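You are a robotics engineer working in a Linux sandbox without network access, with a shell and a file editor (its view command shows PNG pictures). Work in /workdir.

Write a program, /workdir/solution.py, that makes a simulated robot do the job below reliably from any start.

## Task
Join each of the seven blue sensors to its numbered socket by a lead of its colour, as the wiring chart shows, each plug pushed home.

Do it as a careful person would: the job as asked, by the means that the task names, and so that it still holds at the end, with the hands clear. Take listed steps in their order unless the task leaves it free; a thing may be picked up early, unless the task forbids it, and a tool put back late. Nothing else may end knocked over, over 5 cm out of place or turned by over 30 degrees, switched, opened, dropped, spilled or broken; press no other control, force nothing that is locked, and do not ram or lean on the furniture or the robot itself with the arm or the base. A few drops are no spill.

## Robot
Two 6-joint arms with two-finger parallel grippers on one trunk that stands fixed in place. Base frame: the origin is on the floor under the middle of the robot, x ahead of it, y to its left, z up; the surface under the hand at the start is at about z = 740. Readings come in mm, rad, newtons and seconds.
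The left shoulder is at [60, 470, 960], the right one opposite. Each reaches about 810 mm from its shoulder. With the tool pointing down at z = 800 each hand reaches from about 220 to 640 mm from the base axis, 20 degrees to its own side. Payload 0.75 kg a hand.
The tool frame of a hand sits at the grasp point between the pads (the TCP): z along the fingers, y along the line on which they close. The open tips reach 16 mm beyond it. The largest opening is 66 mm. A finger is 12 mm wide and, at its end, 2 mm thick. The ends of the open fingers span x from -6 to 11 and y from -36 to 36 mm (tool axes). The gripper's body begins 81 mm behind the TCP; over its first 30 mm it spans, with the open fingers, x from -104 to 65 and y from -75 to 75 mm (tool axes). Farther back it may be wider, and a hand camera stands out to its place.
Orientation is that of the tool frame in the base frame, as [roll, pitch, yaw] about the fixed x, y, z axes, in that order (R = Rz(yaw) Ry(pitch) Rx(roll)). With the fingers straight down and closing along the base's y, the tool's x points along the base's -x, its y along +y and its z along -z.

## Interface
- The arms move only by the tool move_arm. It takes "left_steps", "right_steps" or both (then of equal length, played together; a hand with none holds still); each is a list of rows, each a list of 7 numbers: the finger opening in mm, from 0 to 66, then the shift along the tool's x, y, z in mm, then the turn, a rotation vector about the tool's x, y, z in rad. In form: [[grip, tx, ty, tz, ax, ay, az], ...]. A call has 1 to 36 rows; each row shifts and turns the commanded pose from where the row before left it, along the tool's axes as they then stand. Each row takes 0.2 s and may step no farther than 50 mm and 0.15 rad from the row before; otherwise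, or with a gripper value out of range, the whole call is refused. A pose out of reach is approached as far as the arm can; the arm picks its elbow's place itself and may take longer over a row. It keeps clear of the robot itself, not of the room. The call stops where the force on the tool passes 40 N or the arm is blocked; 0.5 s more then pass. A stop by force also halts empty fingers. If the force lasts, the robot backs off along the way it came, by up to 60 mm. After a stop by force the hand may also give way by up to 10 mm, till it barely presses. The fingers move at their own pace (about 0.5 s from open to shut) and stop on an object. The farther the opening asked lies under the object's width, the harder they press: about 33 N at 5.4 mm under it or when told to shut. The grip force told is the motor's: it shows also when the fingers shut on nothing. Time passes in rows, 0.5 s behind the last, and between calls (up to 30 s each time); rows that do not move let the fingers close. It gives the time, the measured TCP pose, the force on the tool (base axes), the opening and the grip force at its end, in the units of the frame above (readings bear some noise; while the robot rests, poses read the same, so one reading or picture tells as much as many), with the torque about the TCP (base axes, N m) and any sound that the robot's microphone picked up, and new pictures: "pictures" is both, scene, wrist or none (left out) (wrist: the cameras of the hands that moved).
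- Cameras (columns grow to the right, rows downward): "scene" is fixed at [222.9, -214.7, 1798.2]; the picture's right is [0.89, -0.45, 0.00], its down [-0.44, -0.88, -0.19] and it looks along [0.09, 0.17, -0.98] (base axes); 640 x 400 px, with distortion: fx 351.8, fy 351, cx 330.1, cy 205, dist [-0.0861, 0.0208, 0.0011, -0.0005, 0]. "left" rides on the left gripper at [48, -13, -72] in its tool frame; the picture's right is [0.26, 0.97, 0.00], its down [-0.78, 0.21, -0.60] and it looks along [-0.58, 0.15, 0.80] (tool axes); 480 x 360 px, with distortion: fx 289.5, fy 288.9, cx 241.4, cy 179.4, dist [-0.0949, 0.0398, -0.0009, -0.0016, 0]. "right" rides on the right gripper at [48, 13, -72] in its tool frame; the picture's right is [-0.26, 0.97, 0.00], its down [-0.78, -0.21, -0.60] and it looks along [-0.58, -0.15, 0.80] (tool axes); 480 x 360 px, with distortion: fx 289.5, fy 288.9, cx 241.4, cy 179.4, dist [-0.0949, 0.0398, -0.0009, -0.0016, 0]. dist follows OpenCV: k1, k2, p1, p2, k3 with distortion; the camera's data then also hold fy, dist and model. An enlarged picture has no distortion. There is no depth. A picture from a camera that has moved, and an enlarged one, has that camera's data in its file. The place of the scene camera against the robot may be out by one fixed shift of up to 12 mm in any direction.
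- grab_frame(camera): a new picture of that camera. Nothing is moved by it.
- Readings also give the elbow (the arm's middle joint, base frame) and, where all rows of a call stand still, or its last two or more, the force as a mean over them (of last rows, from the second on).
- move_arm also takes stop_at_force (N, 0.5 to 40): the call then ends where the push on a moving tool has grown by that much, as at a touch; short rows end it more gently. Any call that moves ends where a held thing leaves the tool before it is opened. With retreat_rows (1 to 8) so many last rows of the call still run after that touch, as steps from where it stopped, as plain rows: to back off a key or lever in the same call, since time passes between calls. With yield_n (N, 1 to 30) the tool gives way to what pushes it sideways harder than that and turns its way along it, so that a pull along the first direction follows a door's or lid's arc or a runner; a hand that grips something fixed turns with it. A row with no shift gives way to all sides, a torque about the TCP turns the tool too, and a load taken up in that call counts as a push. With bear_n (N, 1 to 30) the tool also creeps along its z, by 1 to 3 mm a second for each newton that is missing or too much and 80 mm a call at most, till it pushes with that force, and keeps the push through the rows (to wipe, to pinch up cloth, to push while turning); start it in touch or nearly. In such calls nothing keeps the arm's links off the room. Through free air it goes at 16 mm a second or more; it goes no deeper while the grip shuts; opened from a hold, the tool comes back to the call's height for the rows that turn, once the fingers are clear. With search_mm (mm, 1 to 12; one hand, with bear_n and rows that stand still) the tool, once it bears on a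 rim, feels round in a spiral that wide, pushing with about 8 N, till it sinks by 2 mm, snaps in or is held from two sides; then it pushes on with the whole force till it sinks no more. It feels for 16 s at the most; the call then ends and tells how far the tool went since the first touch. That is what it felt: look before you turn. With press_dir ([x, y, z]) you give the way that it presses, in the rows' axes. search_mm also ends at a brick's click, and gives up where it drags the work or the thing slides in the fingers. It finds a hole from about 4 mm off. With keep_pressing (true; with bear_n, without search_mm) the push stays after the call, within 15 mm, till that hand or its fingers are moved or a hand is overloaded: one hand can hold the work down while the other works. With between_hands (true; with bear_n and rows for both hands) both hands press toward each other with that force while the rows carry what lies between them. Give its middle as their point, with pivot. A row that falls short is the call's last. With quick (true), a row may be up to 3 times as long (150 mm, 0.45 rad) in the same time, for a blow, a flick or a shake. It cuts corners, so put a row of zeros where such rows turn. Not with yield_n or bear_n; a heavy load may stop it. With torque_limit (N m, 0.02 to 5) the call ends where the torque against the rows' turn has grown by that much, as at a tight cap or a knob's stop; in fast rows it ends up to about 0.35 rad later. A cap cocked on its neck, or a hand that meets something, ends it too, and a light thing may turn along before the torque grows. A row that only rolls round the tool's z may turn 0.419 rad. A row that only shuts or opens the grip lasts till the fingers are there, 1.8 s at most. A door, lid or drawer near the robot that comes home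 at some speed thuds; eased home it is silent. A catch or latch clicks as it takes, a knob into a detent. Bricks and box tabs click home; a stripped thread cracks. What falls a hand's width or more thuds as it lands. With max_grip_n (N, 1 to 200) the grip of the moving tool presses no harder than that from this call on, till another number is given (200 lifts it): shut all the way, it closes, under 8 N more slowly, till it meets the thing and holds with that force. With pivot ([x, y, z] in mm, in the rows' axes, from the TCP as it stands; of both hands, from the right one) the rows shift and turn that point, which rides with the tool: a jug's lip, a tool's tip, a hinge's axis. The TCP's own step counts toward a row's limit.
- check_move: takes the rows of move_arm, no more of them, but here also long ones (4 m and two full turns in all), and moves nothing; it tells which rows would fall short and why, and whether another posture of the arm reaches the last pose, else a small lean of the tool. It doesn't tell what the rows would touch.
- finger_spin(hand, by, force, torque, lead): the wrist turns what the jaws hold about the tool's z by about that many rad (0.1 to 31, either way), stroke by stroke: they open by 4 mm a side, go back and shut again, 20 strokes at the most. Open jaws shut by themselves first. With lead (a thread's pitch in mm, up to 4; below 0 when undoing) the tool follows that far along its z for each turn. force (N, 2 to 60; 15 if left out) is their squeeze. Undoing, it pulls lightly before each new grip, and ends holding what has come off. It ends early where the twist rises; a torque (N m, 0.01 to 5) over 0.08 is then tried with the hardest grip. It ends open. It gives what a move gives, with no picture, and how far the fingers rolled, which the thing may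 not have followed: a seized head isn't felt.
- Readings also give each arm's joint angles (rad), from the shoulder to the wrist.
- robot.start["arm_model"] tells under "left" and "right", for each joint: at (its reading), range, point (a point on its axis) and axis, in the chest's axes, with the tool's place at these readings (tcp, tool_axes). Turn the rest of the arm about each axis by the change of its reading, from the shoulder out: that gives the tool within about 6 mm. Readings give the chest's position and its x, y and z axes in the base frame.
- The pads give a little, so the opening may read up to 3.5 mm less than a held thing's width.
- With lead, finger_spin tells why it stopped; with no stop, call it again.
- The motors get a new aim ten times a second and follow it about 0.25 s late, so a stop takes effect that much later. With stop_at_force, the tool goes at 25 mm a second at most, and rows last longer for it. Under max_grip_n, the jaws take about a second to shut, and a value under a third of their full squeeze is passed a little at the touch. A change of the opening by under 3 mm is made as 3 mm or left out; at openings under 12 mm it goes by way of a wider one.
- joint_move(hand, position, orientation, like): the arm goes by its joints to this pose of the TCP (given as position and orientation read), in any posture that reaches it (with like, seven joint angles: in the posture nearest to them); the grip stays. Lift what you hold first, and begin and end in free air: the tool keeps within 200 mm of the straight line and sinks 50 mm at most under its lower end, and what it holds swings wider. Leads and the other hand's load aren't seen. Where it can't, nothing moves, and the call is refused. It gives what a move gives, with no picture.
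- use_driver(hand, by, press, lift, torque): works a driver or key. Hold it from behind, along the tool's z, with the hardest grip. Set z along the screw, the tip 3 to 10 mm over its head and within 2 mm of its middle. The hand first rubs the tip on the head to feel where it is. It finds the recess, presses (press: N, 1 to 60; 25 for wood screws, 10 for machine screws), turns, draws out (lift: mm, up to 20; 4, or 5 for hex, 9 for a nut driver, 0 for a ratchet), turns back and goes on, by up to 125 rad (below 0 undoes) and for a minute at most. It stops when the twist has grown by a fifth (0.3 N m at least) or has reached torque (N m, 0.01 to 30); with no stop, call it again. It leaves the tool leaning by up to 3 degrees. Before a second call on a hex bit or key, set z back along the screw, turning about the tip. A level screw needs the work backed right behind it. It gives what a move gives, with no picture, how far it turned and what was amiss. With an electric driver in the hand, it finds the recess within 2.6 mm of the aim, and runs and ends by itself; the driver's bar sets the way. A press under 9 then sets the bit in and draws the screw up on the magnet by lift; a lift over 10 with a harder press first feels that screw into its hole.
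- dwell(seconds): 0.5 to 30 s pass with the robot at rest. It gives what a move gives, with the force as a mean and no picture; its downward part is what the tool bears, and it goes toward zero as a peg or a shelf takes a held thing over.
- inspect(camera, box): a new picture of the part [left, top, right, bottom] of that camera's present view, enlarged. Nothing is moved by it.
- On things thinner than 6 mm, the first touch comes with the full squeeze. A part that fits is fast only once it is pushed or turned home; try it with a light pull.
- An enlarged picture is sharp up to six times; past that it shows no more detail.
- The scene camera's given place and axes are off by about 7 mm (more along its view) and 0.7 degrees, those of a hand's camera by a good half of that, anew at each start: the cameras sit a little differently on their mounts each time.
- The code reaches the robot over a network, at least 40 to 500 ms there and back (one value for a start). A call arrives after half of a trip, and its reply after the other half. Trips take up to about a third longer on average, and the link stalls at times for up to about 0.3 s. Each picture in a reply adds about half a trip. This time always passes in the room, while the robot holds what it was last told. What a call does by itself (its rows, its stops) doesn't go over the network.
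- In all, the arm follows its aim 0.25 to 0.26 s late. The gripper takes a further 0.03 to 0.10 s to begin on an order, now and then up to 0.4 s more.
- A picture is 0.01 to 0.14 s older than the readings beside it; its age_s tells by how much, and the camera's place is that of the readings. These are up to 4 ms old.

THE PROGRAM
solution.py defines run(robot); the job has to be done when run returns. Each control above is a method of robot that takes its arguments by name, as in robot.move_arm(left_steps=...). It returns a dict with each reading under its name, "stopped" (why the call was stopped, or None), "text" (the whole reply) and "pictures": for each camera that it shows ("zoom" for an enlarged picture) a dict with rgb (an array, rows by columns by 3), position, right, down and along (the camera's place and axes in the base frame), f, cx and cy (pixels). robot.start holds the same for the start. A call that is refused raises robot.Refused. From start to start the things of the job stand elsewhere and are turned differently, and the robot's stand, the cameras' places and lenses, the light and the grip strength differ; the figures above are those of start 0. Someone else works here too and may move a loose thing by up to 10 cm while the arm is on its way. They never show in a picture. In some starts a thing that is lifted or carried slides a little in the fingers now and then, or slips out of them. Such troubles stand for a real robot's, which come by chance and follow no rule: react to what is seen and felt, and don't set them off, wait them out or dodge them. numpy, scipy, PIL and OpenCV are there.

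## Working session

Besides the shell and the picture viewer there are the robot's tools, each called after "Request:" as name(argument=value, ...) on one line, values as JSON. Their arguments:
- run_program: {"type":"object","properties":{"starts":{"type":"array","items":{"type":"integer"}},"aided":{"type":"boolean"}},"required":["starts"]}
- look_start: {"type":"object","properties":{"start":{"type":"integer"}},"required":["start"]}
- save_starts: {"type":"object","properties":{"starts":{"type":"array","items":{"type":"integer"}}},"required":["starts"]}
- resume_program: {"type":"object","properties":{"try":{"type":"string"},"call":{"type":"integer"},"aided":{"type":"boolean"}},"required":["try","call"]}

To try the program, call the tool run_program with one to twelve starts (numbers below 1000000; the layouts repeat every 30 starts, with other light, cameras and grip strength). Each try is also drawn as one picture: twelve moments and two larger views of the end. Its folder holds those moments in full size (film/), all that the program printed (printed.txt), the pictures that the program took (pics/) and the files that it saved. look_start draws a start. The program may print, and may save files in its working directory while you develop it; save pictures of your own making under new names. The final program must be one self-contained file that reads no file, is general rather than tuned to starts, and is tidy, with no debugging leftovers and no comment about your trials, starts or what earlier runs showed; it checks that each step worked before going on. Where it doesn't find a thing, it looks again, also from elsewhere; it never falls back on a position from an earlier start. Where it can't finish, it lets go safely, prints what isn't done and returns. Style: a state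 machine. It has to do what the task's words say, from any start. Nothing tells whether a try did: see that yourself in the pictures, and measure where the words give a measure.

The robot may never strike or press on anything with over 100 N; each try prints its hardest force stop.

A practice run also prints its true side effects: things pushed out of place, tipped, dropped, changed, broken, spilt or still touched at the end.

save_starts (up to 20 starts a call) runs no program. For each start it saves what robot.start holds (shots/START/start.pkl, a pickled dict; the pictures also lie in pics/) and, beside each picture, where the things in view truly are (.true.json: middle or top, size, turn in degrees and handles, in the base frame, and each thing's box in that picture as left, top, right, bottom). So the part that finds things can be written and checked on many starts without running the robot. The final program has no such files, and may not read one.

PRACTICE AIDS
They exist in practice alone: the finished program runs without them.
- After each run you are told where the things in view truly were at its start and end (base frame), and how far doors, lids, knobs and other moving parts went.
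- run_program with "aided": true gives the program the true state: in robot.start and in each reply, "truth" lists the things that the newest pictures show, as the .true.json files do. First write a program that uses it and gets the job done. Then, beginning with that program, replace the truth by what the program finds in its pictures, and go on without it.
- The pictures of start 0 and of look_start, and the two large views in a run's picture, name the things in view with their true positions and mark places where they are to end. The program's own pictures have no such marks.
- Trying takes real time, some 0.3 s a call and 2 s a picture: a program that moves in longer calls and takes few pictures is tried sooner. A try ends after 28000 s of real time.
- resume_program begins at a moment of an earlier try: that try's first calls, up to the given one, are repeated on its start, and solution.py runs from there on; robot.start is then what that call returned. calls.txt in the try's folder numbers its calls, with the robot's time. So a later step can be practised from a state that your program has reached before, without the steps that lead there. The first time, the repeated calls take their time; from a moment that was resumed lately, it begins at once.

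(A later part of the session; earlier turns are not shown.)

```bash
cd /workdir && ls runs/078_start412/pics | tail -12 && tail -12 runs/078_start412/calls.txt && sed -n 1750,2092p solution.py
```

```text
821_zoom.json
821_zoom.png
826_zoom.json
826_zoom.png
832_zoom.json
832_zoom.png
834_right.json
834_right.png
837_right.json
837_right.png
838_zoom.json
838_zoom.png
782 1603.2 s move_arm
783 1604.5 s move_arm
784 1605.9 s move_arm
785 1607.2 s move_arm
786 1608.5 s move_arm
787 1609.7 s move_arm
788 1611.0 s move_arm
789 1612.3 s move_arm
790 1614.5 s move_arm
791 1616.6 s move_arm
792 1622.9 s move_arm
793 1626.1 s joint_move
        def drag(lead, other):
            return survey.drag(lead, other) * (3 if course(*other)[:, 0].mean() < self.row[0] - 60 else 1)

        def tangle(lead, sensor, done, leads):
            return sum(drag(lead, other) for other in leads) + ahead(done | {sensor}, leads - {lead})

        @functools.cache
        def ahead(done, leads):
            return min((tangle(lead, k, done, leads) for _, k, _ in self.next_sensors(done) for lead in leads
                        if lead[0].colour == self.wiring[k][0]), default=0)

        sensors = self.next_sensors(done)
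        for lead, arm, grip in itertools.product(leads, rig.arms, (BY_PLUG, BY_CABLE)):
            fitting = [option for option in sensors if self.wiring[option[1]][0] == lead[0].colour]
            for plug in lead if fitting else ():
                if not (pick := best_pick(rig, survey, plug, arm, grip)):
                    continue
                pick.cost += 60 * max(0.75 - plug.score, 0) + 40 * rig.panel.covers(plug.at(grip.place))
                pick.cost += sum(5 if old.grip is grip else 2 for old in self.tried
                                 if np.linalg.norm(old.plug.tip - plug.tip) < 20)
                if any(drag(lead, other) for other in leads):
                    pick.entangled = arm.side * (course(*lead)[:, 1].mean() - self.row[1]) < 0
                    pick.cost += 4 * (not pick.entangled)
                for main, sensor, effort in fitting:
                    swap = (arm is main) != (grip is BY_PLUG)
                    yield pick.cost + effort + 3 * swap + tangle(lead, sensor, done, leads), main, sensor, pick

    def choose_lead(self):
        rig = self.rig
        for arm in rig.arms:
            rig.park(arm)
        if len(self.done) == 7:
            if rig.pops:
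                print("Not done for sure: a plug was heard to come out again")
            return None
        best = None
        for survey in self.surveys():
            found = min(self.options(survey), key=lambda option: option[0], default=None)
            if found and np.isfinite(found[0]) and (not best or found[3].cost < best[3].cost - 3):
                best = found
            if best and best[3].cost < 16 and best[3].plug.score > 0.7:
                break
        if not best:
            raise Setback("no lead of the next colour is within reach")
        _, self.main, self.sensor, self.pick = best
        self.helper = rig.other(self.main)
        return "pick_up"

    # ---- getting a lead into both hands

    def pick_up(self):
        rig, pick, arm = self.rig, self.pick, self.pick.arm
        rig.park(rig.other(arm))
        self.tried.append(pick)
        arm.opening = 44.0
        rig.travel(arm, pick.pose(LOOK_HEIGHT))
        plug = rig.find_plug(arm, pick.plug, (16, 16, 0), 0.25, lying=True)
        if plug is None:
            raise Setback("the plug isn't where it lay")
        pick.plug, arm.opening = plug, pick.opening
        if pick.finger_room(rig.panel) < -2:
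            raise Setback("the plug lies too near the panel for this grip")
        for height in (20, 7):
            rig.go({arm: pick.pose(height)}, 100)
            rig.settle(arm, pick.pose(height), (1.2, 1.0), tries=5)
        rig.go({arm: pick.pose()}, 60)
        rig.shut_on(arm, pick.grip, pick.gripped(), gently=True)
        rig.go({arm: arm.placed(arm.reading[0] + 70 * UP)}, 100)
        rig.measure_held(arm)
        self.keeper = arm
        return "draw_out" if pick.entangled else "hang_lead"

    def draw_out(self):
        """Draws a lead low over the bench, away from the panel and the front edge, so that what it
        drags along ends on the open bench."""
        arm = self.keeper
        x, y = arm.reading[0][0], self.row[1] - arm.side * 360
        behind = np.clip(x, self.row[0] + 70, 560)
        self.rig.go({arm: arm.placed([(x + behind) / 2, y, 900])}, 80)
        self.rig.go({arm: arm.placed([behind, y, 950])}, 80)
        return "hang_lead"

    @property
    def row(self):
        """The middle of the row of sockets."""
        return self.rig.panel.holes[3]

    @property
    def front(self):
        """The x of the place in front of the panel where leads pass from hand to hand."""
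        return np.clip(280, self.row[0] - 105, self.row[0] - 80)

    def offer(self, arm):
        """The posture in which an arm lets its lead hang free. The cable leaves the fingers the way
        that it will later run, which keeps the lead from getting twisted."""
        if arm.grip is BY_CABLE:
            x, R = -45, leaning(arm.side * 90 * DEGREE, 95 * DEGREE, -1) @ rot(2, arm.side * 70 * DEGREE)
        else:
            x, R = 50, leaning(arm.side * 60 * DEGREE, 55 * DEGREE) @ rot(2, -arm.side * 90 * DEGREE)
        postures = (arm.joints((np.array([self.front + x - back, 0, 1270]), R)) for back in range(0, 160, 10))
        return self.rig.reach(arm, next((q for q in postures if q is not None and q[2] > 0.45), None))

    def hang_lead(self):
        """The keeping hand lifts the lead till it hangs free, and takes it round the finished leads
        to the front of the panel. The other hand lets go of it."""
        rig, keeper, other = self.rig, self.keeper, self.rig.other(self.keeper)
        offer = self.offer(keeper)
        if other.grip:
            rig.go({arm: arm.placed([self.front, -arm.side * 140, 1060]) for arm in rig.arms}, 100)
            low = upright(other.held, np.array([self.front, -other.side * 30, 900]), other.side * 90 * DEGREE)
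            rig.go({keeper: offer, other: low}, 100)
            rig.let_go(other, 120)
        else:
            x, y, z = keeper.reading[0]
            if z < 1000:
                rig.go({keeper: keeper.placed([np.clip(x, 300, 560), y, 1040], offer)}, 120)
                rig.go({keeper: keeper.placed([np.clip(x, 300, 560), y, 1270], offer)}, 40, smooth=True)
                if self.done and x > self.row[0] - 40 and abs(y - self.row[1]) > 170:
                    beside = self.row[1] + np.clip(y - self.row[1], -260, 260)
                    rig.go({keeper: keeper.placed([max(self.front + 20, 300), beside, 1270], offer)}, 70, smooth=True)
            rig.go({keeper: offer}, 70, smooth=True)
        return "take_hanging"

    def watch(self, arm, guess, reaches):
        """The pose of a hanging plug, when it has stopped swinging, or None."""
        before, misses = None, 0
        for _ in range(14):
            plug = self.rig.find_plug(arm, guess, reaches + misses * np.array([10, 15, 10]), 0.4 + 0.35 * misses)
            if plug and before and np.linalg.norm(plug.at(31.0) - before.at(31.0)) < 3:
                return plug
            misses += plug is None
            if misses > 4:
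                break
            self.rig.call("dwell", seconds=4.0 if before else 0.5)
            self.rig.check_grips()
            before = plug
        return None

    def spot(self, catches, guess, reaches):
        """Looks for a hanging plug; from other sides, if need be. Returns it with the catch it was seen from."""
        arm, first, upright_guess = catches[0].arm, catches[0].azimuth, Plug(guess.colour, guess.tip, UP)

        def outlook(catch, share):
            pose = catch.outlook(upright_guess, 140 + share * 1.6 * reaches[0])
            strain = awkwardness(arm.joints(pose)) + awkwardness(arm.joints(catch.pose(upright_guess)))
            return 0.2 * strain + abs(catch.azimuth - first) / 15 + 2 * (1 - share), catch, pose

        options = [option for catch in catches for share in (1, 0.6) if (option := outlook(catch, share))[0] < np.inf]
        while options:
            _, catch, pose = min(options, key=lambda option: option[0])
            self.rig.travel(arm, pose)
            if plug := self.watch(arm, guess, reaches):
                return plug, catch
            if options := [option for option in options if abs(option[1].azimuth - catch.azimuth) > 40]:
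                self.rig.travel(arm, self.rig.READY)
        return None, None

    def take(self, arm, grip, guess, azimuths, angle, reaches):
        """Takes a plug that hangs near a guess, once it hangs still; by choice from the first azimuth."""
        rig, catches = self.rig, [Catch(arm, grip, azimuth, angle) for azimuth in azimuths]
        arm.opening = 44.0
        plug, catch = self.spot(catches, guess, reaches)
        near = False
        for _ in range(6):
            if not plug:
                raise Setback("the hanging plug isn't seen at rest")
            if near and catch.cost(rig, plug) < 6:
                rig.go({arm: catch.pose(plug)}, 80)
                rig.settle(arm, catch.pose(plug), (1.5, 1.5), tries=4)
                rig.shut_on(arm, grip, plug)
                return rig.measure_held(arm)
            catch = min(catches, key=lambda way: way.cost(rig, plug) + abs(way.azimuth - catch.azimuth) / 15)
            q = rig.reach(arm, catch.pose(plug, STAND_OFF))
            turning = abs(q - arm.q).max()
            near = turning < 0.9
            if turning > 2:  # the larger the wrist's turn, the farther from the lead it is made
                rig.travel(arm, rig.READY)
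            if not near:
                q = next((far for back in (95, 70) if (far := arm.joints(catch.pose(plug, back))) is not None), q)
            rig.go({arm: q}, 100)
            plug = self.watch(arm, plug, (10, 8, 15) if near else (25, 20, 30))
        raise Setback("the plug hangs so that it can't be taken")

    def take_hanging(self):
        keeper, arm = self.keeper, self.rig.other(self.keeper)
        top = keeper.held.carried(keeper.pose)
        guess = Plug(top.colour, np.r_[top.at(keeper.grip.place + 50)[:2], keeper.pose[0][2] - CABLE_LENGTH], UP)
        if arm is self.main:
            self.take(arm, BY_PLUG, guess, (35, 20, 50, 5, 65, -10, 80, 95, 110), 57, (55, 35, 50))
        else:
            self.take(arm, BY_CABLE, guess, (90, 75, 105, 60, 120, 40, -10), 80, (55, 35, 50))
        if (keeper is self.main) == (keeper.grip is BY_PLUG):
            return "plug_sensor"
        self.keeper = arm
        return "hang_lead"

    # ---- plugging in

    def work_at(self, hole, escort=lambda back: {}):
        return HoleWork(self.rig, self.main, hole, self.hole_azimuth(self.main, hole)[1], escort)

    def holding(self, place):
        """The pose in which the helping hand holds the lead by its cable at a place."""
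        poses = [(np.array(place, float), leaning(self.helper.side * azimuth * DEGREE, 80 * DEGREE, -1))
                 for azimuth in (90, 80, 70)]
        return min(poses, key=lambda pose: awkwardness(self.helper.joints(pose)))

    def plug_sensor(self):
        """The helping hand keeps the cable ahead of the other one's fingers. Coming from above, it
        keeps the cable nearly taut at first: a slack loop could catch on the other gripper's body."""
        rig, main, helper = self.rig, self.main, self.helper

        def near(x, y, z):
            return rig.panel.holes[7 + self.sensor] + [x, main.side * y, z]

        work = self.work_at(7 + self.sensor, lambda back: {helper: self.holding(near(-140, 150 - 0.4 * back, 180))})
        first = near(-180, 145, 430) if helper is self.keeper else near(-210, 120, 330)
        for ours, facing, theirs in ((near(-190, -50, 180), main.side * 60 * DEGREE, first),
                                     (near(-25, -120, 180), work.azimuth, near(-140, 100, 240))):
            rig.go({main: upright(main.held, ours, facing), helper: self.holding(theirs)}, 100)
        work.insert()
        self.half_done = True
        rig.let_go(main, 110)
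        rig.go({main: main.placed(main.reading[0] + [-30, -main.side * 50, 100])}, 100)
        return "hand_over"

    @property
    def passing_place(self):
        """Where the cable's free end is held for the main hand while the other end is in the sensor."""
        top = self.rig.panel.holes[7 + self.sensor] + 44 * UP
        y = -self.main.side * np.clip(-self.main.side * top[1], -60, 150)
        return np.array([top[0] - 200, y, top[2] + np.sqrt(max(265 ** 2 - 200 ** 2 - (y - top[1]) ** 2, 130 ** 2))])

    def hand_over(self):
        rig, main, helper, place = self.rig, self.main, self.helper, self.passing_place
        waiting = place - 35 * UP - 130 * heading(main.side * 35 * DEGREE)
        rig.travel(main, (waiting, leaning(main.side * 20 * DEGREE, 55 * DEGREE)))
        rig.go({helper: self.holding(place)}, 100)
        self.take(main, BY_PLUG, helper.held.carried(helper.pose), (20, 35, 50), 55, (14, 12, 15))
        return "plug_socket"

    def hand_back(self):
        """The helping hand takes the cable again, so that the main hand can take the plug anew."""
        rig, main, helper = self.rig, self.main, self.helper
        rig.go({main: upright(main.held, self.passing_place - BY_CABLE.place * UP, main.side * 20 * DEGREE)}, 100)
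        main.held.score = 0.3
        rig.measure_held(main)
        plug = main.held.carried(main.pose)
        pose = BY_CABLE.pose(plug, self.holding(self.passing_place)[1][:, 2], 80 * DEGREE, 3.0)
        helper.opening = 28.0
        rig.travel(helper, moved(pose, -110 * pose[1][:, 2]))
        rig.go({helper: pose}, 60)
        rig.settle(helper, pose, (1.5, 1.5), tries=4)
        rig.shut_on(helper, BY_CABLE, plug)
        rig.let_go(main, 110)
        return "hand_over"

    def plug_socket(self):
        rig, main = self.rig, self.main
        if self.helper.grip:
            rig.let_go(self.helper, 120)
        rig.park(self.helper)
        self.work_at(self.wiring[self.sensor][1]).insert()
        self.done.append(self.sensor)
        self.half_done, self.setbacks, self.tried = False, [], []
        rig.let_go(main, 110)
        rig.go({main: main.placed(main.reading[0] + [-20, 0, 100])}, 100)
        return "choose_lead"

    # ---- setbacks

    def recover(self):
        """Goes on from what the hands hold now. A step is tried twice before the lead is begun anew."""
        rig = self.rig
        failed = next((state for state in reversed(self.setbacks) if state != "recover"), None)
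        for arm in rig.arms:
            if arm.grip and not arm.holds and (arm.gap < 1 or rig.other(arm).holds or arm.pose[0][2] < 860):
                rig.let_go(arm, 40)
            if arm.pose[0][2] < 880:
                if self.setbacks[-1] == "recover":  # caught under a lead: try another way out
                    rig.go({arm: arm.placed(arm.reading[0] + 50 * heading(2.4 * len(self.setbacks)))}, 40)
                rig.go({arm: arm.placed(np.r_[arm.reading[0][:2], 940])}, 60)
            if arm.adrift:
                rig.swing(arm, arm.q)
        if not self.wiring:
            return failed
        holders = [arm for arm in (self.helper, self.main) if arm and arm.grip]
        again = self.setbacks.count(failed) % 2 and all(arm.holds for arm in holders)
        if self.half_done:
            if holders and all(arm.holds for arm in holders) and self.setbacks.count(failed) < 4:
                if not self.main.grip:
                    return "hand_over"
                return "hand_back" if failed == "plug_socket" and not self.helper.grip else "plug_socket"
            for arm in holders:
                rig.let_go(arm, 120)
            return "unplug"
        if not holders:
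            return "choose_lead"
        if failed == "hang_lead" and len(holders) == 2:  # the lead may be taut between the hands
            rig.let_go(holders.pop(), 120)
        self.keeper = holders[0]
        return "hang_lead" if again or len(holders) == 2 else "lay_down"

    def unplug(self):
        """Takes a lead whose other end has got away by the plug that is in the sensor."""
        rig, main = self.rig, self.main
        rig.park(self.helper)
        if self.work_at(7 + self.sensor).unplug(self.wiring[self.sensor][0]):
            self.half_done, self.keeper = False, main
            return "hang_lead"
        self.half_done = False
        return "choose_lead"

    def lay_down(self):
        """Lays the lead out on the bench: where it lay, or else beside the panel."""
        rig, arm = self.rig, self.keeper
        arm.grip = None
        if arm is self.pick.arm:
            (place, R), behind = self.pick.pose(), 130 * self.pick.gripped().axis
        else:
            place = np.array([min(self.row[0] + 140, 540), self.row[1] - arm.side * 300, TABLE + 15])
            R, behind = leaning(arm.side * 20 * DEGREE, 0), np.array([-150, 0, 0])
        q = rig.reach(arm, (place + 15 * UP, R))
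        for height, share, wrist in ((500, 1, None), (330, 1, None), (200, 0.3, q), (70, 0, q), (15, 0, q)):
            rig.go({arm: arm.placed(place + share * behind + height * UP, wrist)}, 70)
        rig.let_go(arm, 90)
        return "choose_lead"

    def give_up(self):
        rig = self.rig
        for arm in rig.arms:
            with contextlib.suppress(Setback, rig.robot.Refused):
                if arm.grip and not self.half_done and not rig.other(arm).grip:
                    self.keeper = arm
                    self.lay_down()
                elif arm.grip:
                    rig.let_go(arm, 120)
                rig.park(arm)
        print("Not done: the leads of the sensors", [k + 1 for k in range(7) if k not in self.done], "from the left")


def run(robot):
    Job(robot).run()
```

Request:
run_program(starts=[604,605,606,607,608,609,610,611,612,613,621,629], aided=false)

```text
start 604: the program ran to its end; ended at 1411 s after 789 calls; force stops 0; side effects: none; picture: runs/079_start604/film.png
truly, at the start (base frame, mm): yellow sensor lead middle [332.0, 199.0, 745.0]; yellow plug middle [311.0, 88.0, 747.0], turned -3.0 degrees; yellow plug middle [351.0, 86.0, 747.0], turned 177.0 degrees; yellow sensor lead middle [243.0, -283.0, 741.0]; yellow plug middle [282.0, -173.0, 747.0], turned -30.0 degrees; yellow plug middle [316.0, -194.0, 747.0], turned -30.0 degrees; orange sensor lead middle [300.0, 277.0, 743.0]; orange plug middle [313.0, 162.0, 747.0], turned 12.0 degrees; orange plug middle [352.0, 173.0, 747.0], turned 15.0 degrees; black sensor lead middle [387.0, -450.0, 743.0]; black plug middle [362.0, -336.0, 747.0], turned -178.0 degrees; black plug middle [401.0, -334.0, 747.0], turned 4.0 degrees; orange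 sensor lead middle [460.0, 327.0, 743.0]; orange plug middle [449.0, 212.0, 747.0], turned 4.0 degrees; orange plug middle [489.0, 215.0, 747.0], turned -175.0 degrees; black sensor lead middle [561.0, 324.0, 743.0]
truly, at the end (base frame, mm): yellow sensor lead middle [503.0, -5.0, 887.0]; yellow plug middle [535.0, 82.0, 811.0], turned -73.0 degrees; yellow plug middle [419.0, -6.0, 797.0], turned -70.0 degrees; yellow sensor lead middle [500.0, -115.0, 885.0]; yellow plug middle [534.0, -183.0, 811.0], turned 103.0 degrees; yellow plug middle [419.0, -138.0, 797.0], turned 44.0 degrees; orange sensor lead middle [486.0, -162.0, 906.0]; orange plug middle [535.0, -94.0, 811.0], turned -48.0 degrees; orange plug middle [419.0, -182.0, 797.0], turned -103.0 degrees; black sensor lead middle [504.0, -53.0, 887.0]; black plug middle [535.0, -138.0, 811.0], turned 82.0 degrees; black plug middle [419.0, -50.0, 797.0], turned 74.0 degrees; orange sensor lead middle [494.0, -85.0, 898.0]; orange plug middle [535.0, -6.0, 811.0], turned -47.0 degrees; orange plug middle [419.0, -94.0, 797.0], turned -102.0 degrees; black sensor lead middle [492.0, 15.0, 904.0]

start 605: the program ran to its end; ended at 1547 s after 760 calls; force stops 0; side effects: none; picture: runs/079_start605/film.png
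truly, at the start (base frame, mm): yellow sensor lead middle [268.0, 257.0, 743.0]; yellow plug middle [252.0, 142.0, 747.0], turned -9.0 degrees; yellow plug middle [292.0, 143.0, 747.0], turned -165.0 degrees; yellow sensor lead middle [319.0, -331.0, 745.0]; yellow plug middle [257.0, -232.0, 747.0], turned -161.0 degrees; yellow plug middle [295.0, -219.0, 747.0], turned 19.0 degrees; orange sensor lead middle [288.0, 154.0, 747.0]; orange plug middle [233.0, 62.0, 747.0], turned 18.0 degrees; orange plug middle [271.0, 75.0, 747.0], turned -161.0 degrees; black sensor lead middle [345.0, -428.0, 743.0]; black plug middle [322.0, -314.0, 747.0], turned -179.0 degrees; black plug middle [362.0, -312.0, 747.0], turned 4.0 degrees; orange sensor lead middle [441.0, 249.0, 743.0]; orange plug middle [407.0, 138.0, 747.0], turned -8.0 degrees; orange plug middle [447.0, 133.0, 747.0], turned 174.0 degrees; black sensor lead middle [538.0, 224.0, 743.0]
truly, at the end (base frame, mm): yellow sensor lead middle [422.0, -223.0, 911.0]; yellow plug middle [485.0, -232.0, 811.0], turned -52.0 degrees; yellow plug middle [369.0, -188.0, 797.0], turned -106.0 degrees; yellow sensor lead middle [430.0, -9.0, 908.0]; yellow plug middle [370.0, -56.0, 797.0], turned -107.0 degrees; yellow plug middle [485.0, 32.0, 811.0], turned -104.0 degrees; orange sensor lead middle [450.0, -164.0, 888.0]; orange plug middle [369.0, -232.0, 797.0], turned 92.0 degrees; orange plug middle [485.0, -144.0, 811.0], turned 135.0 degrees; black sensor lead middle [454.0, -105.0, 891.0]; black plug middle [485.0, -188.0, 811.0], turned 87.0 degrees; black plug middle [369.0, -100.0, 797.0], turned 55.0 degrees; orange sensor lead middle [434.0, -118.0, 909.0]; orange plug middle [485.0, -56.0,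 811.0], turned -31.0 degrees; orange plug middle [369.0, -144.0, 797.0], turned -107.0 degrees; black sensor lead middle [444.0, -31.0, 902.0]

start 606: the program ran to its end; ended at 1374 s after 757 calls; force stops 0; side effects: none; picture: runs/079_start606/film.png
truly, at the start (base frame, mm): yellow sensor lead middle [314.0, 244.0, 743.0]; yellow plug middle [301.0, 123.0, 747.0], turned -1.0 degrees; yellow plug middle [354.0, 138.0, 747.0], turned -171.0 degrees; yellow sensor lead middle [360.0, -339.0, 743.0]; yellow plug middle [294.0, -246.0, 747.0], turned -150.0 degrees; yellow plug middle [328.0, -226.0, 747.0], turned 31.0 degrees; orange sensor lead middle [393.0, 237.0, 743.0]; orange plug middle [375.0, 124.0, 747.0], turned 4.0 degrees; orange plug middle [416.0, 121.0, 747.0], turned -179.0 degrees; black sensor lead middle [458.0, -470.0, 743.0]; black plug middle [405.0, -367.0, 747.0], turned -163.0 degrees; black plug middle [443.0, -355.0, 747.0], turned 18.0 degrees; orange sensor lead middle [456.0, 260.0, 743.0]; orange plug middle [453.0, 144.0, 747.0], turned 7.0 degrees; orange plug middle [492.0, 149.0, 747.0], turned -171.0 degrees; black sensor lead middle [579.0, 261.0, 743.0]
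truly, at the end (base frame, mm): yellow sensor lead middle [475.0, -211.0, 912.0]; yellow plug middle [535.0, -232.0, 811.0], turned -35.0 degrees; yellow plug middle [419.0, -188.0, 797.0], turned -137.0 degrees; yellow sensor lead middle [495.0, -42.0, 900.0]; yellow plug middle [420.0, -56.0, 797.0], turned -75.0 degrees; yellow plug middle [535.0, 32.0, 811.0], turned -148.0 degrees; orange sensor lead middle [482.0, -196.0, 910.0]; orange plug middle [535.0, -144.0, 811.0], turned -21.0 degrees; orange plug middle [420.0, -232.0, 797.0], turned -118.0 degrees; black sensor lead middle [449.0, -184.0, 844.0]; black plug middle [420.0, -100.0, 797.0], turned -104.0 degrees; black plug middle [535.0, -188.0, 811.0], turned 98.0 degrees; orange sensor lead middle [485.0, -110.0, 910.0]; orange plug middle [419.0, -144.0, 797.0], turned 73.0 degrees; orange plug middle [535.0, -56.0, 811.0], turned 131.0 degrees; black sensor lead middle [489.0, -35.0, 906.0]

start 607: the program ran to its end; ended at 1570 s after 795 calls; force stops 0; side effects: none; picture: runs/079_start607/film.png
truly, at the start (base frame, mm): yellow sensor lead middle [312.0, 288.0, 745.0]; yellow plug middle [273.0, 178.0, 747.0], turned 167.0 degrees; yellow plug middle [312.0, 174.0, 748.0], turned 161.0 degrees; yellow sensor lead middle [413.0, -432.0, 744.0]; yellow plug middle [340.0, -342.0, 747.0], turned -150.0 degrees; yellow plug middle [371.0, -324.0, 747.0], turned -151.0 degrees; orange sensor lead middle [304.0, 201.0, 743.0]; orange plug middle [308.0, 85.0, 747.0], turned 10.0 degrees; orange plug middle [348.0, 94.0, 747.0], turned -167.0 degrees; black sensor lead middle [453.0, -438.0, 744.0]; black plug middle [437.0, -322.0, 748.0], turned -164.0 degrees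; black plug middle [477.0, -324.0, 747.0], turned 178.0 degrees; orange sensor lead middle [526.0, 272.0, 744.0]; orange plug middle [451.0, 184.0, 747.0], turned 150.0 degrees; orange plug middle [485.0, 164.0, 747.0], turned 150.0 degrees; black sensor lead middle [553.0, 266.0, 747.0]
truly, at the end (base frame, mm): yellow sensor lead middle [449.0, -16.0, 831.0]; yellow plug middle [535.0, -12.0, 811.0], turned 89.0 degrees; yellow plug middle [419.0, 32.0, 797.0], turned 106.0 degrees; yellow sensor lead middle [454.0, -234.0, 901.0]; yellow plug middle [535.0, -232.0, 811.0], turned -78.0 degrees; yellow plug middle [419.0, -188.0, 797.0], turned 103.0 degrees; orange sensor lead middle [482.0, -108.0, 910.0]; orange plug middle [419.0, -144.0, 797.0], turned 80.0 degrees; orange plug middle [535.0, -56.0, 811.0], turned 135.0 degrees; black sensor lead middle [473.0, -138.0, 909.0]; black plug middle [419.0, -100.0, 797.0], turned -103.0 degrees; black plug middle [535.0, -188.0, 811.0], turned 84.0 degrees; orange sensor lead middle [468.0, -178.0, 910.0]; orange plug middle [419.0, -232.0, 797.0], turned 77.0 degrees; orange plug middle [535.0, -144.0, 811.0], turned 133.0 degrees; black sensor lead middle [504.0, -17.0, 874.0]

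start 608: the program ran to its end; ended at 1676 s after 789 calls; force stops 0; side effects: none; picture: runs/079_start608/film.png
truly, at the start (base frame, mm): yellow sensor lead middle [319.0, 356.0, 743.0]; yellow plug middle [304.0, 241.0, 747.0], turned 1.0 degrees; yellow plug middle [344.0, 242.0, 747.0], turned -177.0 degrees; yellow sensor lead middle [360.0, -368.0, 743.0]; yellow plug middle [305.0, -265.0, 747.0], turned -163.0 degrees; yellow plug middle [343.0, -253.0, 747.0], turned 19.0 degrees; orange sensor lead middle [389.0, 342.0, 743.0]; orange plug middle [382.0, 226.0, 747.0], turned 5.0 degrees; orange plug middle [422.0, 231.0, 747.0], turned -173.0 degrees; black sensor lead middle [378.0, -231.0, 743.0]; black plug middle [290.0, -155.0, 747.0], turned -141.0 degrees; black plug middle [321.0, -130.0, 747.0], turned 40.0 degrees; orange sensor lead middle [475.0, 351.0, 743.0]; orange plug middle [455.0, 237.0, 747.0], turned -1.0 degrees; orange plug middle [495.0, 237.0, 747.0], turned -179.0 degrees; black sensor lead middle [562.0, 363.0, 743.0]
truly, at the end (base frame, mm): yellow sensor lead middle [455.0, 106.0, 899.0]; yellow plug middle [419.0, 44.0, 797.0], turned 77.0 degrees; yellow plug middle [535.0, 132.0, 811.0], turned -85.0 degrees; yellow sensor lead middle [479.0, 122.0, 913.0]; yellow plug middle [419.0, 132.0, 797.0], turned -79.0 degrees; yellow plug middle [534.0, 88.0, 811.0], turned -131.0 degrees; orange sensor lead middle [484.0, -102.0, 910.0]; orange plug middle [535.0, -44.0, 811.0], turned -25.0 degrees; orange plug middle [419.0, -132.0, 797.0], turned -105.0 degrees; black sensor lead middle [502.0, -3.0, 890.0]; black plug middle [535.0, -88.0, 811.0], turned 84.0 degrees; black plug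 middle [420.0, 0.0, 797.0], turned 65.0 degrees; orange sensor lead middle [501.0, -34.0, 894.0]; orange plug middle [535.0, 44.0, 811.0], turned -86.0 degrees; orange plug middle [420.0, -44.0, 797.0], turned -56.0 degrees; black sensor lead middle [461.0, -11.0, 834.0]
plug_sensor: the arm was stopped (stopped in row 2 (right hand): the held thing left the tool; the commanded pose is now the measured one)

start 609: the program ran to its end; ended at 1402 s after 735 calls; force stops 0; side effects: none; picture: runs/079_start609/film.png
truly, at the start (base frame, mm): yellow sensor lead middle [352.0, 97.0, 743.0]; yellow plug middle [341.0, -18.0, 747.0], turned 3.0 degrees; yellow plug middle [381.0, -15.0, 747.0], turned -175.0 degrees; yellow sensor lead middle [300.0, -369.0, 742.0]; yellow plug middle [328.0, -256.0, 747.0], turned -25.0 degrees; yellow plug middle [364.0, -273.0, 747.0], turned -25.0 degrees; orange sensor lead middle [441.0, 223.0, 743.0]; orange plug middle [429.0, 108.0, 747.0], turned 3.0 degrees; orange plug middle [469.0, 111.0, 747.0], turned -175.0 degrees; black sensor lead middle [473.0, -478.0, 743.0]; black plug middle [452.0, -364.0, 747.0], turned -180.0 degrees; black plug middle [492.0, -363.0, 747.0], turned 2.0 degrees; orange sensor lead middle [520.0, 178.0, 743.0]; orange plug middle [501.0, 64.0, 747.0], turned 0.0 degrees; orange plug middle [541.0, 65.0, 747.0], turned -178.0 degrees; black sensor lead middle [607.0, 222.0, 743.0]
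truly, at the end (base frame, mm): yellow sensor lead middle [540.0, -80.0, 907.0]; yellow plug middle [469.0, -106.0, 797.0], turned 71.0 degrees; yellow plug middle [585.0, -18.0, 811.0], turned 126.0 degrees; yellow sensor lead middle [509.0, -269.0, 908.0]; yellow plug middle [469.0, -238.0, 797.0], turned -125.0 degrees; yellow plug middle [585.0, -282.0, 811.0], turned 99.0 degrees; orange sensor lead middle [531.0, -157.0, 910.0]; orange plug middle [585.0, -106.0, 811.0], turned -23.0 degrees; orange plug middle [469.0, -194.0, 797.0], turned -105.0 degrees; black sensor lead middle [501.0, -142.0, 848.0]; black plug middle [469.0, -62.0, 797.0], turned -100.0 degrees; black plug middle [585.0, -150.0, 811.0], turned 83.0 degrees; orange sensor lead middle [532.0, -248.0, 910.0]; orange plug middle [469.0, -282.0, 797.0], turned 63.0 degrees; orange plug middle [585.0, -194.0, 811.0], turned 132.0 degrees; black sensor lead middle [529.0, -191.0, 909.0]

start 610: the program ran to its end; ended at 1492 s after 738 calls; force stops 0; side effects: none; picture: runs/079_start610/film.png
truly, at the start (base frame, mm): yellow sensor lead middle [276.0, 285.0, 743.0]; yellow plug middle [252.0, 171.0, 747.0], turned -3.0 degrees; yellow plug middle [293.0, 170.0, 747.0], turned 179.0 degrees; yellow sensor lead middle [319.0, -397.0, 743.0]; yellow plug middle [257.0, -297.0, 747.0], turned -160.0 degrees; yellow plug middle [294.0, -283.0, 747.0], turned 23.0 degrees; orange sensor lead middle [344.0, 238.0, 743.0]; orange plug middle [332.0, 122.0, 747.0], turned 3.0 degrees; orange plug middle [372.0, 125.0, 747.0], turned -175.0 degrees; black sensor lead middle [340.0, -477.0, 745.0]; black plug middle [375.0, -368.0, 747.0], turned 154.0 degrees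; black plug middle [415.0, -385.0, 747.0], turned 150.0 degrees; orange sensor lead middle [429.0, 243.0, 743.0]; orange plug middle [407.0, 129.0, 747.0], turned -2.0 degrees; orange plug middle [447.0, 129.0, 747.0], turned 180.0 degrees; black sensor lead middle [588.0, 234.0, 743.0]
truly, at the end (base frame, mm): yellow sensor lead middle [411.0, -1.0, 904.0]; yellow plug middle [370.0, -56.0, 797.0], turned 80.0 degrees; yellow plug middle [485.0, 32.0, 811.0], turned -99.0 degrees; yellow sensor lead middle [442.0, -167.0, 895.0]; yellow plug middle [485.0, -232.0, 811.0], turned 72.0 degrees; yellow plug middle [369.0, -188.0, 797.0], turned 58.0 degrees; orange sensor lead middle [434.0, -120.0, 909.0]; orange plug middle [485.0, -57.0, 811.0], turned -48.0 degrees; orange plug middle [369.0, -144.0, 797.0], turned -103.0 degrees; black sensor lead middle [455.0, -102.0, 886.0]; black plug middle [485.0, -188.0, 811.0], turned 70.0 degrees; black plug middle [369.0, -100.0, 797.0], turned 64.0 degrees; orange sensor lead middle [434.0, -200.0, 909.0]; orange plug middle [369.0, -232.0, 797.0], turned 79.0 degrees; orange plug middle [485.0, -144.0, 811.0], turned 134.0 degrees; black sensor lead middle [442.0, -35.0, 904.0]

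start 611: the program ran to its end; ended at 1579 s after 751 calls; force stops 0; side effects: none; picture: runs/079_start611/film.png
truly, at the start (base frame, mm): yellow sensor lead middle [216.0, 297.0, 743.0]; yellow plug middle [194.0, 188.0, 747.0], turned 2.0 degrees; yellow plug middle [245.0, 179.0, 747.0], turned 8.0 degrees; yellow sensor lead middle [345.0, -431.0, 745.0]; yellow plug middle [281.0, -328.0, 747.0], turned -157.0 degrees; yellow plug middle [357.0, -313.0, 748.0], turned -149.0 degrees; orange sensor lead middle [263.0, 303.0, 746.0]; orange plug middle [315.0, 200.0, 747.0], turned -145.0 degrees; orange plug middle [346.0, 222.0, 747.0], turned -144.0 degrees; black sensor lead middle [343.0, -418.0, 746.0]; black plug middle [389.0, -309.0, 747.0], turned -29.0 degrees; black plug middle [424.0, -336.0, 747.0], turned -35.0 degrees; orange sensor lead middle [436.0, 300.0, 743.0]; orange plug middle [407.0, 188.0, 747.0], turned -6.0 degrees; orange plug middle [447.0, 185.0, 747.0], turned 176.0 degrees; black sensor lead middle [567.0, 333.0, 743.0]
truly, at the end (base frame, mm): yellow sensor lead middle [438.0, -124.0, 895.0]; yellow plug middle [485.0, -182.0, 811.0], turned -16.0 degrees; yellow plug middle [369.0, -138.0, 797.0], turned -134.0 degrees; yellow sensor lead middle [436.0, 74.0, 910.0]; yellow plug middle [369.0, 82.0, 797.0], turned -71.0 degrees; yellow plug middle [484.0, 38.0, 811.0], turned -135.0 degrees; orange sensor lead middle [428.0, -143.0, 911.0]; orange plug middle [485.0, -94.0, 811.0], turned -27.0 degrees; orange plug middle [369.0, -182.0, 797.0], turned -105.0 degrees; black sensor lead middle [448.0, 28.0, 898.0]; black plug middle [485.0, -50.0, 811.0], turned 72.0 degrees; black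 plug middle [370.0, 38.0, 797.0], turned 77.0 degrees; orange sensor lead middle [436.0, -70.0, 908.0]; orange plug middle [485.0, -6.0, 811.0], turned -46.0 degrees; orange plug middle [369.0, -94.0, 797.0], turned -105.0 degrees; black sensor lead middle [441.0, -73.0, 905.0]

start 612: the program ran to its end; ended at 1415 s after 774 calls; force stops 0; side effects: none; picture: runs/079_start612/film.png
truly, at the start (base frame, mm): yellow sensor lead middle [291.0, 247.0, 743.0]; yellow plug middle [273.0, 133.0, 747.0], turned 0.0 degrees; yellow plug middle [313.0, 133.0, 747.0], turned -178.0 degrees; yellow sensor lead middle [339.0, -409.0, 743.0]; yellow plug middle [333.0, -292.0, 747.0], turned 172.0 degrees; yellow plug middle [372.0, -297.0, 747.0], turned -6.0 degrees; orange sensor lead middle [351.0, 340.0, 743.0]; orange plug middle [366.0, 225.0, 747.0], turned 16.0 degrees; orange plug middle [404.0, 237.0, 747.0], turned -162.0 degrees; black sensor lead middle [454.0, -398.0, 743.0]; black plug middle [426.0, -285.0, 747.0], turned -177.0 degrees; black plug middle [466.0, -282.0, 747.0], turned 5.0 degrees; orange sensor lead middle [478.0, 318.0, 743.0]; orange plug middle [462.0, 204.0, 747.0], turned 1.0 degrees; orange plug middle [502.0, 205.0, 747.0], turned -178.0 degrees; black sensor lead middle [607.0, 287.0, 743.0]
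truly, at the end (base frame, mm): yellow sensor lead middle [486.0, -144.0, 908.0]; yellow plug middle [535.0, -182.0, 811.0], turned -29.0 degrees; yellow plug middle [419.0, -138.0, 797.0], turned -106.0 degrees; yellow sensor lead middle [495.0, 19.0, 904.0]; yellow plug middle [535.0, 82.0, 811.0], turned 30.0 degrees; yellow plug middle [419.0, -6.0, 797.0], turned 110.0 degrees; orange sensor lead middle [490.0, -163.0, 905.0]; orange plug middle [535.0, -94.0, 811.0], turned -49.0 degrees; orange plug middle [419.0, -182.0, 797.0], turned -96.0 degrees; black sensor lead middle [508.0, -50.0, 882.0]; black plug middle [535.0, -138.0, 811.0], turned 84.0 degrees; black plug middle [420.0, -50.0, 797.0], turned 71.0 degrees; orange sensor lead middle [485.0, -62.0, 909.0]; orange plug middle [419.0, -94.0, 797.0], turned 79.0 degrees; orange plug middle [535.0, -6.0, 811.0], turned 133.0 degrees; black sensor lead middle [492.0, 19.0, 902.0]

start 613: the program ran to its end; ended at 1438 s after 754 calls; force stops 0; side effects: none; picture: runs/079_start613/film.png
truly, at the start (base frame, mm): yellow sensor lead middle [303.0, 278.0, 742.0]; yellow plug middle [344.0, 171.0, 747.0], turned 29.0 degrees; yellow plug middle [376.0, 188.0, 747.0], turned 32.0 degrees; yellow sensor lead middle [344.0, -420.0, 743.0]; yellow plug middle [330.0, -304.0, 747.0], turned 176.0 degrees; yellow plug middle [370.0, -306.0, 747.0], turned -3.0 degrees; orange sensor lead middle [328.0, 199.0, 744.0]; orange plug middle [349.0, 89.0, 747.0], turned -157.0 degrees; orange plug middle [388.0, 96.0, 747.0], turned -158.0 degrees; black sensor lead middle [350.0, -307.0, 745.0]; black plug middle [350.0, -192.0, 747.0], turned 171.0 degrees; black plug middle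 [390.0, -198.0, 747.0], turned 171.0 degrees; orange sensor lead middle [539.0, 301.0, 743.0]; orange plug middle [503.0, 191.0, 747.0], turned -9.0 degrees; orange plug middle [542.0, 186.0, 747.0], turned 173.0 degrees; black sensor lead middle [656.0, 272.0, 743.0]
truly, at the end (base frame, mm): yellow sensor lead middle [535.0, -143.0, 908.0]; yellow plug middle [585.0, -182.0, 811.0], turned -23.0 degrees; yellow plug middle [469.0, -138.0, 797.0], turned -116.0 degrees; yellow sensor lead middle [527.0, 50.0, 910.0]; yellow plug middle [585.0, 82.0, 811.0], turned 52.0 degrees; yellow plug middle [469.0, -6.0, 797.0], turned 90.0 degrees; orange sensor lead middle [551.0, -59.0, 840.0]; orange plug middle [585.0, -6.0, 811.0], turned 132.0 degrees; orange plug middle [469.0, -94.0, 797.0], turned 48.0 degrees; black sensor lead middle [558.0, 31.0, 888.0]; black plug middle [585.0, -50.0, 811.0], turned 83.0 degrees; black plug middle [470.0, 38.0, 797.0], turned 79.0 degrees; orange sensor lead middle [536.0, -152.0, 909.0]; orange plug middle [469.0, -182.0, 797.0], turned 88.0 degrees; orange plug middle [585.0, -94.0, 811.0], turned 130.0 degrees; black sensor lead middle [552.0, -56.0, 883.0]

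start 621: the program ran to its end; ended at 1474 s after 794 calls; force stops 0; side effects: none; picture: runs/079_start621/film.png
truly, at the start (base frame, mm): yellow sensor lead middle [272.0, 403.0, 744.0]; yellow plug middle [213.0, 306.0, 747.0], turned -18.0 degrees; yellow plug middle [259.0, 284.0, 748.0], turned 35.0 degrees; yellow sensor lead middle [321.0, -313.0, 743.0]; yellow plug middle [275.0, -207.0, 747.0], turned -167.0 degrees; yellow plug middle [313.0, -197.0, 747.0], turned 15.0 degrees; orange sensor lead middle [280.0, 276.0, 745.0]; orange plug middle [231.0, 176.0, 747.0], turned 16.0 degrees; orange plug middle [268.0, 192.0, 747.0], turned -156.0 degrees; black sensor lead middle [395.0, -312.0, 743.0]; black plug middle [391.0, -195.0, 747.0], turned 172.0 degrees; black plug middle [431.0, -201.0, 747.0], turned -7.0 degrees; orange sensor lead middle [323.0, 375.0, 745.0]; orange plug middle [361.0, 271.0, 747.0], turned 33.0 degrees; orange plug middle [402.0, 284.0, 747.0], turned 35.0 degrees; black sensor lead middle [426.0, 382.0, 743.0]
truly, at the end (base frame, mm): yellow sensor lead middle [427.0, 117.0, 896.0]; yellow plug middle [485.0, 138.0, 811.0], turned -85.0 degrees; yellow plug middle [369.0, 182.0, 797.0], turned -71.0 degrees; yellow sensor lead middle [403.0, -102.0, 881.0]; yellow plug middle [369.0, -38.0, 797.0], turned -100.0 degrees; yellow plug middle [485.0, -82.0, 811.0], turned 86.0 degrees; orange sensor lead middle [441.0, -58.0, 843.0]; orange plug middle [485.0, 6.0, 811.0], turned -159.0 degrees; orange plug middle [370.0, -82.0, 797.0], turned 21.0 degrees; black sensor lead middle [430.0, 108.0, 909.0]; black plug middle [485.0, 51.0, 811.0], turned 20.0 degrees; black plug middle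 [370.0, 138.0, 797.0], turned 117.0 degrees; orange sensor lead middle [440.0, 25.0, 904.0]; orange plug middle [369.0, 6.0, 797.0], turned 105.0 degrees; orange plug middle [485.0, 94.0, 811.0], turned -100.0 degrees; black sensor lead middle [442.0, 32.0, 902.0]

start 629: the program ran to its end; ended at 1320 s after 746 calls; force stops 0; side effects: none; picture: runs/079_start629/film.png
truly, at the start (base frame, mm): yellow sensor lead middle [309.0, 271.0, 743.0]; yellow plug middle [289.0, 157.0, 747.0], turned -1.0 degrees; yellow plug middle [329.0, 157.0, 747.0], turned -179.0 degrees; yellow sensor lead middle [296.0, -341.0, 743.0]; yellow plug middle [306.0, -225.0, 747.0], turned 164.0 degrees; yellow plug middle [344.0, -236.0, 747.0], turned -14.0 degrees; orange sensor lead middle [370.0, 309.0, 743.0]; orange plug middle [372.0, 194.0, 747.0], turned 10.0 degrees; orange plug middle [411.0, 201.0, 747.0], turned -168.0 degrees; black sensor lead middle [425.0, -379.0, 743.0]; black plug middle [415.0, -263.0, 747.0], turned 174.0 degrees; black plug middle [455.0, -266.0, 747.0], turned -4.0 degrees; orange sensor lead middle [468.0, 301.0, 743.0]; orange plug middle [457.0, 185.0, 747.0], turned 3.0 degrees; orange plug middle [497.0, 189.0, 747.0], turned -175.0 degrees; black sensor lead middle [591.0, 310.0, 743.0]
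truly, at the end (base frame, mm): yellow sensor lead middle [501.0, 7.0, 891.0]; yellow plug middle [419.0, -6.0, 797.0], turned 118.0 degrees; yellow plug middle [535.0, 82.0, 811.0], turned -86.0 degrees; yellow sensor lead middle [462.0, -169.0, 907.0]; yellow plug middle [419.0, -138.0, 797.0], turned -108.0 degrees; yellow plug middle [535.0, -182.0, 811.0], turned 88.0 degrees; orange sensor lead middle [471.0, -133.0, 910.0]; orange plug middle [535.0, -94.0, 811.0], turned -22.0 degrees; orange plug middle [419.0, -182.0, 797.0], turned -119.0 degrees; black sensor lead middle [459.0, -105.0, 904.0]; black plug middle [419.0, -50.0, 797.0], turned -87.0 degrees; black plug middle [535.0, -138.0, 811.0], turned 87.0 degrees; orange sensor lead middle [481.0, -62.0, 910.0]; orange plug middle [535.0, -6.0, 811.0], turned -35.0 degrees; orange plug middle [419.0, -94.0, 797.0], turned -106.0 degrees; black sensor lead middle [488.0, 10.0, 907.0]
```

```bash
cd /workdir && cat > endview.py <<'EOF'
import sys, glob, numpy as np, cv2
run=sys.argv[1]; ds=sorted(glob.glob(f'runs/{run}_start*'))
sel=ds[int(sys.argv[2]):int(sys.argv[3])]
tiles=[]
for d in sel:
    f=sorted(glob.glob(d+'/film/11_*.png'))[0]
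    im=cv2.imread(f); b,g,r=[im[...,k].astype(float) for k in range(3)]
    h,w=im.shape[:2]
    m=((b-r)/(b+r+10)>0.4)&(b>1.3*g)
    m[:, int(w*0.78):]=0; m[:int(h*0.18)]=0
    ys,xs=np.nonzero(m); cx,cy=int(np.median(xs))-15,int(np.median(ys))+5
    s=int(w/640*75)
    t=im[max(cy-s,0):cy+s,max(cx-s,0):cx+s]
    t=cv2.resize(t,(520,520),interpolation=cv2.INTER_CUBIC)
    t=np.clip(t.astype(float)*200/np.percentile(t,99),0,255).astype(np.uint8)
    cv2.putText(t,d.split('start')[1],(8,24),0,0.8,(0,255,255),2); tiles.append(t)
rows=[np.hstack(tiles[i:i+3]) for i in range(0,len(tiles),3)]
cv2.imwrite(sys.argv[4],np.vstack(rows)); print(im.shape)
EOF
python3 endview.py 079 0 6 v/end_a.png; python3 endview.py 079 6 12 v/end_b.png; cat runs/079_start6*/printed.txt
```

```text
(400, 640, 3)
(400, 640, 3)
plug_sensor: the arm was stopped (stopped in row 2 (right hand): the held thing left the tool; the commanded pose is now the measured one)
```

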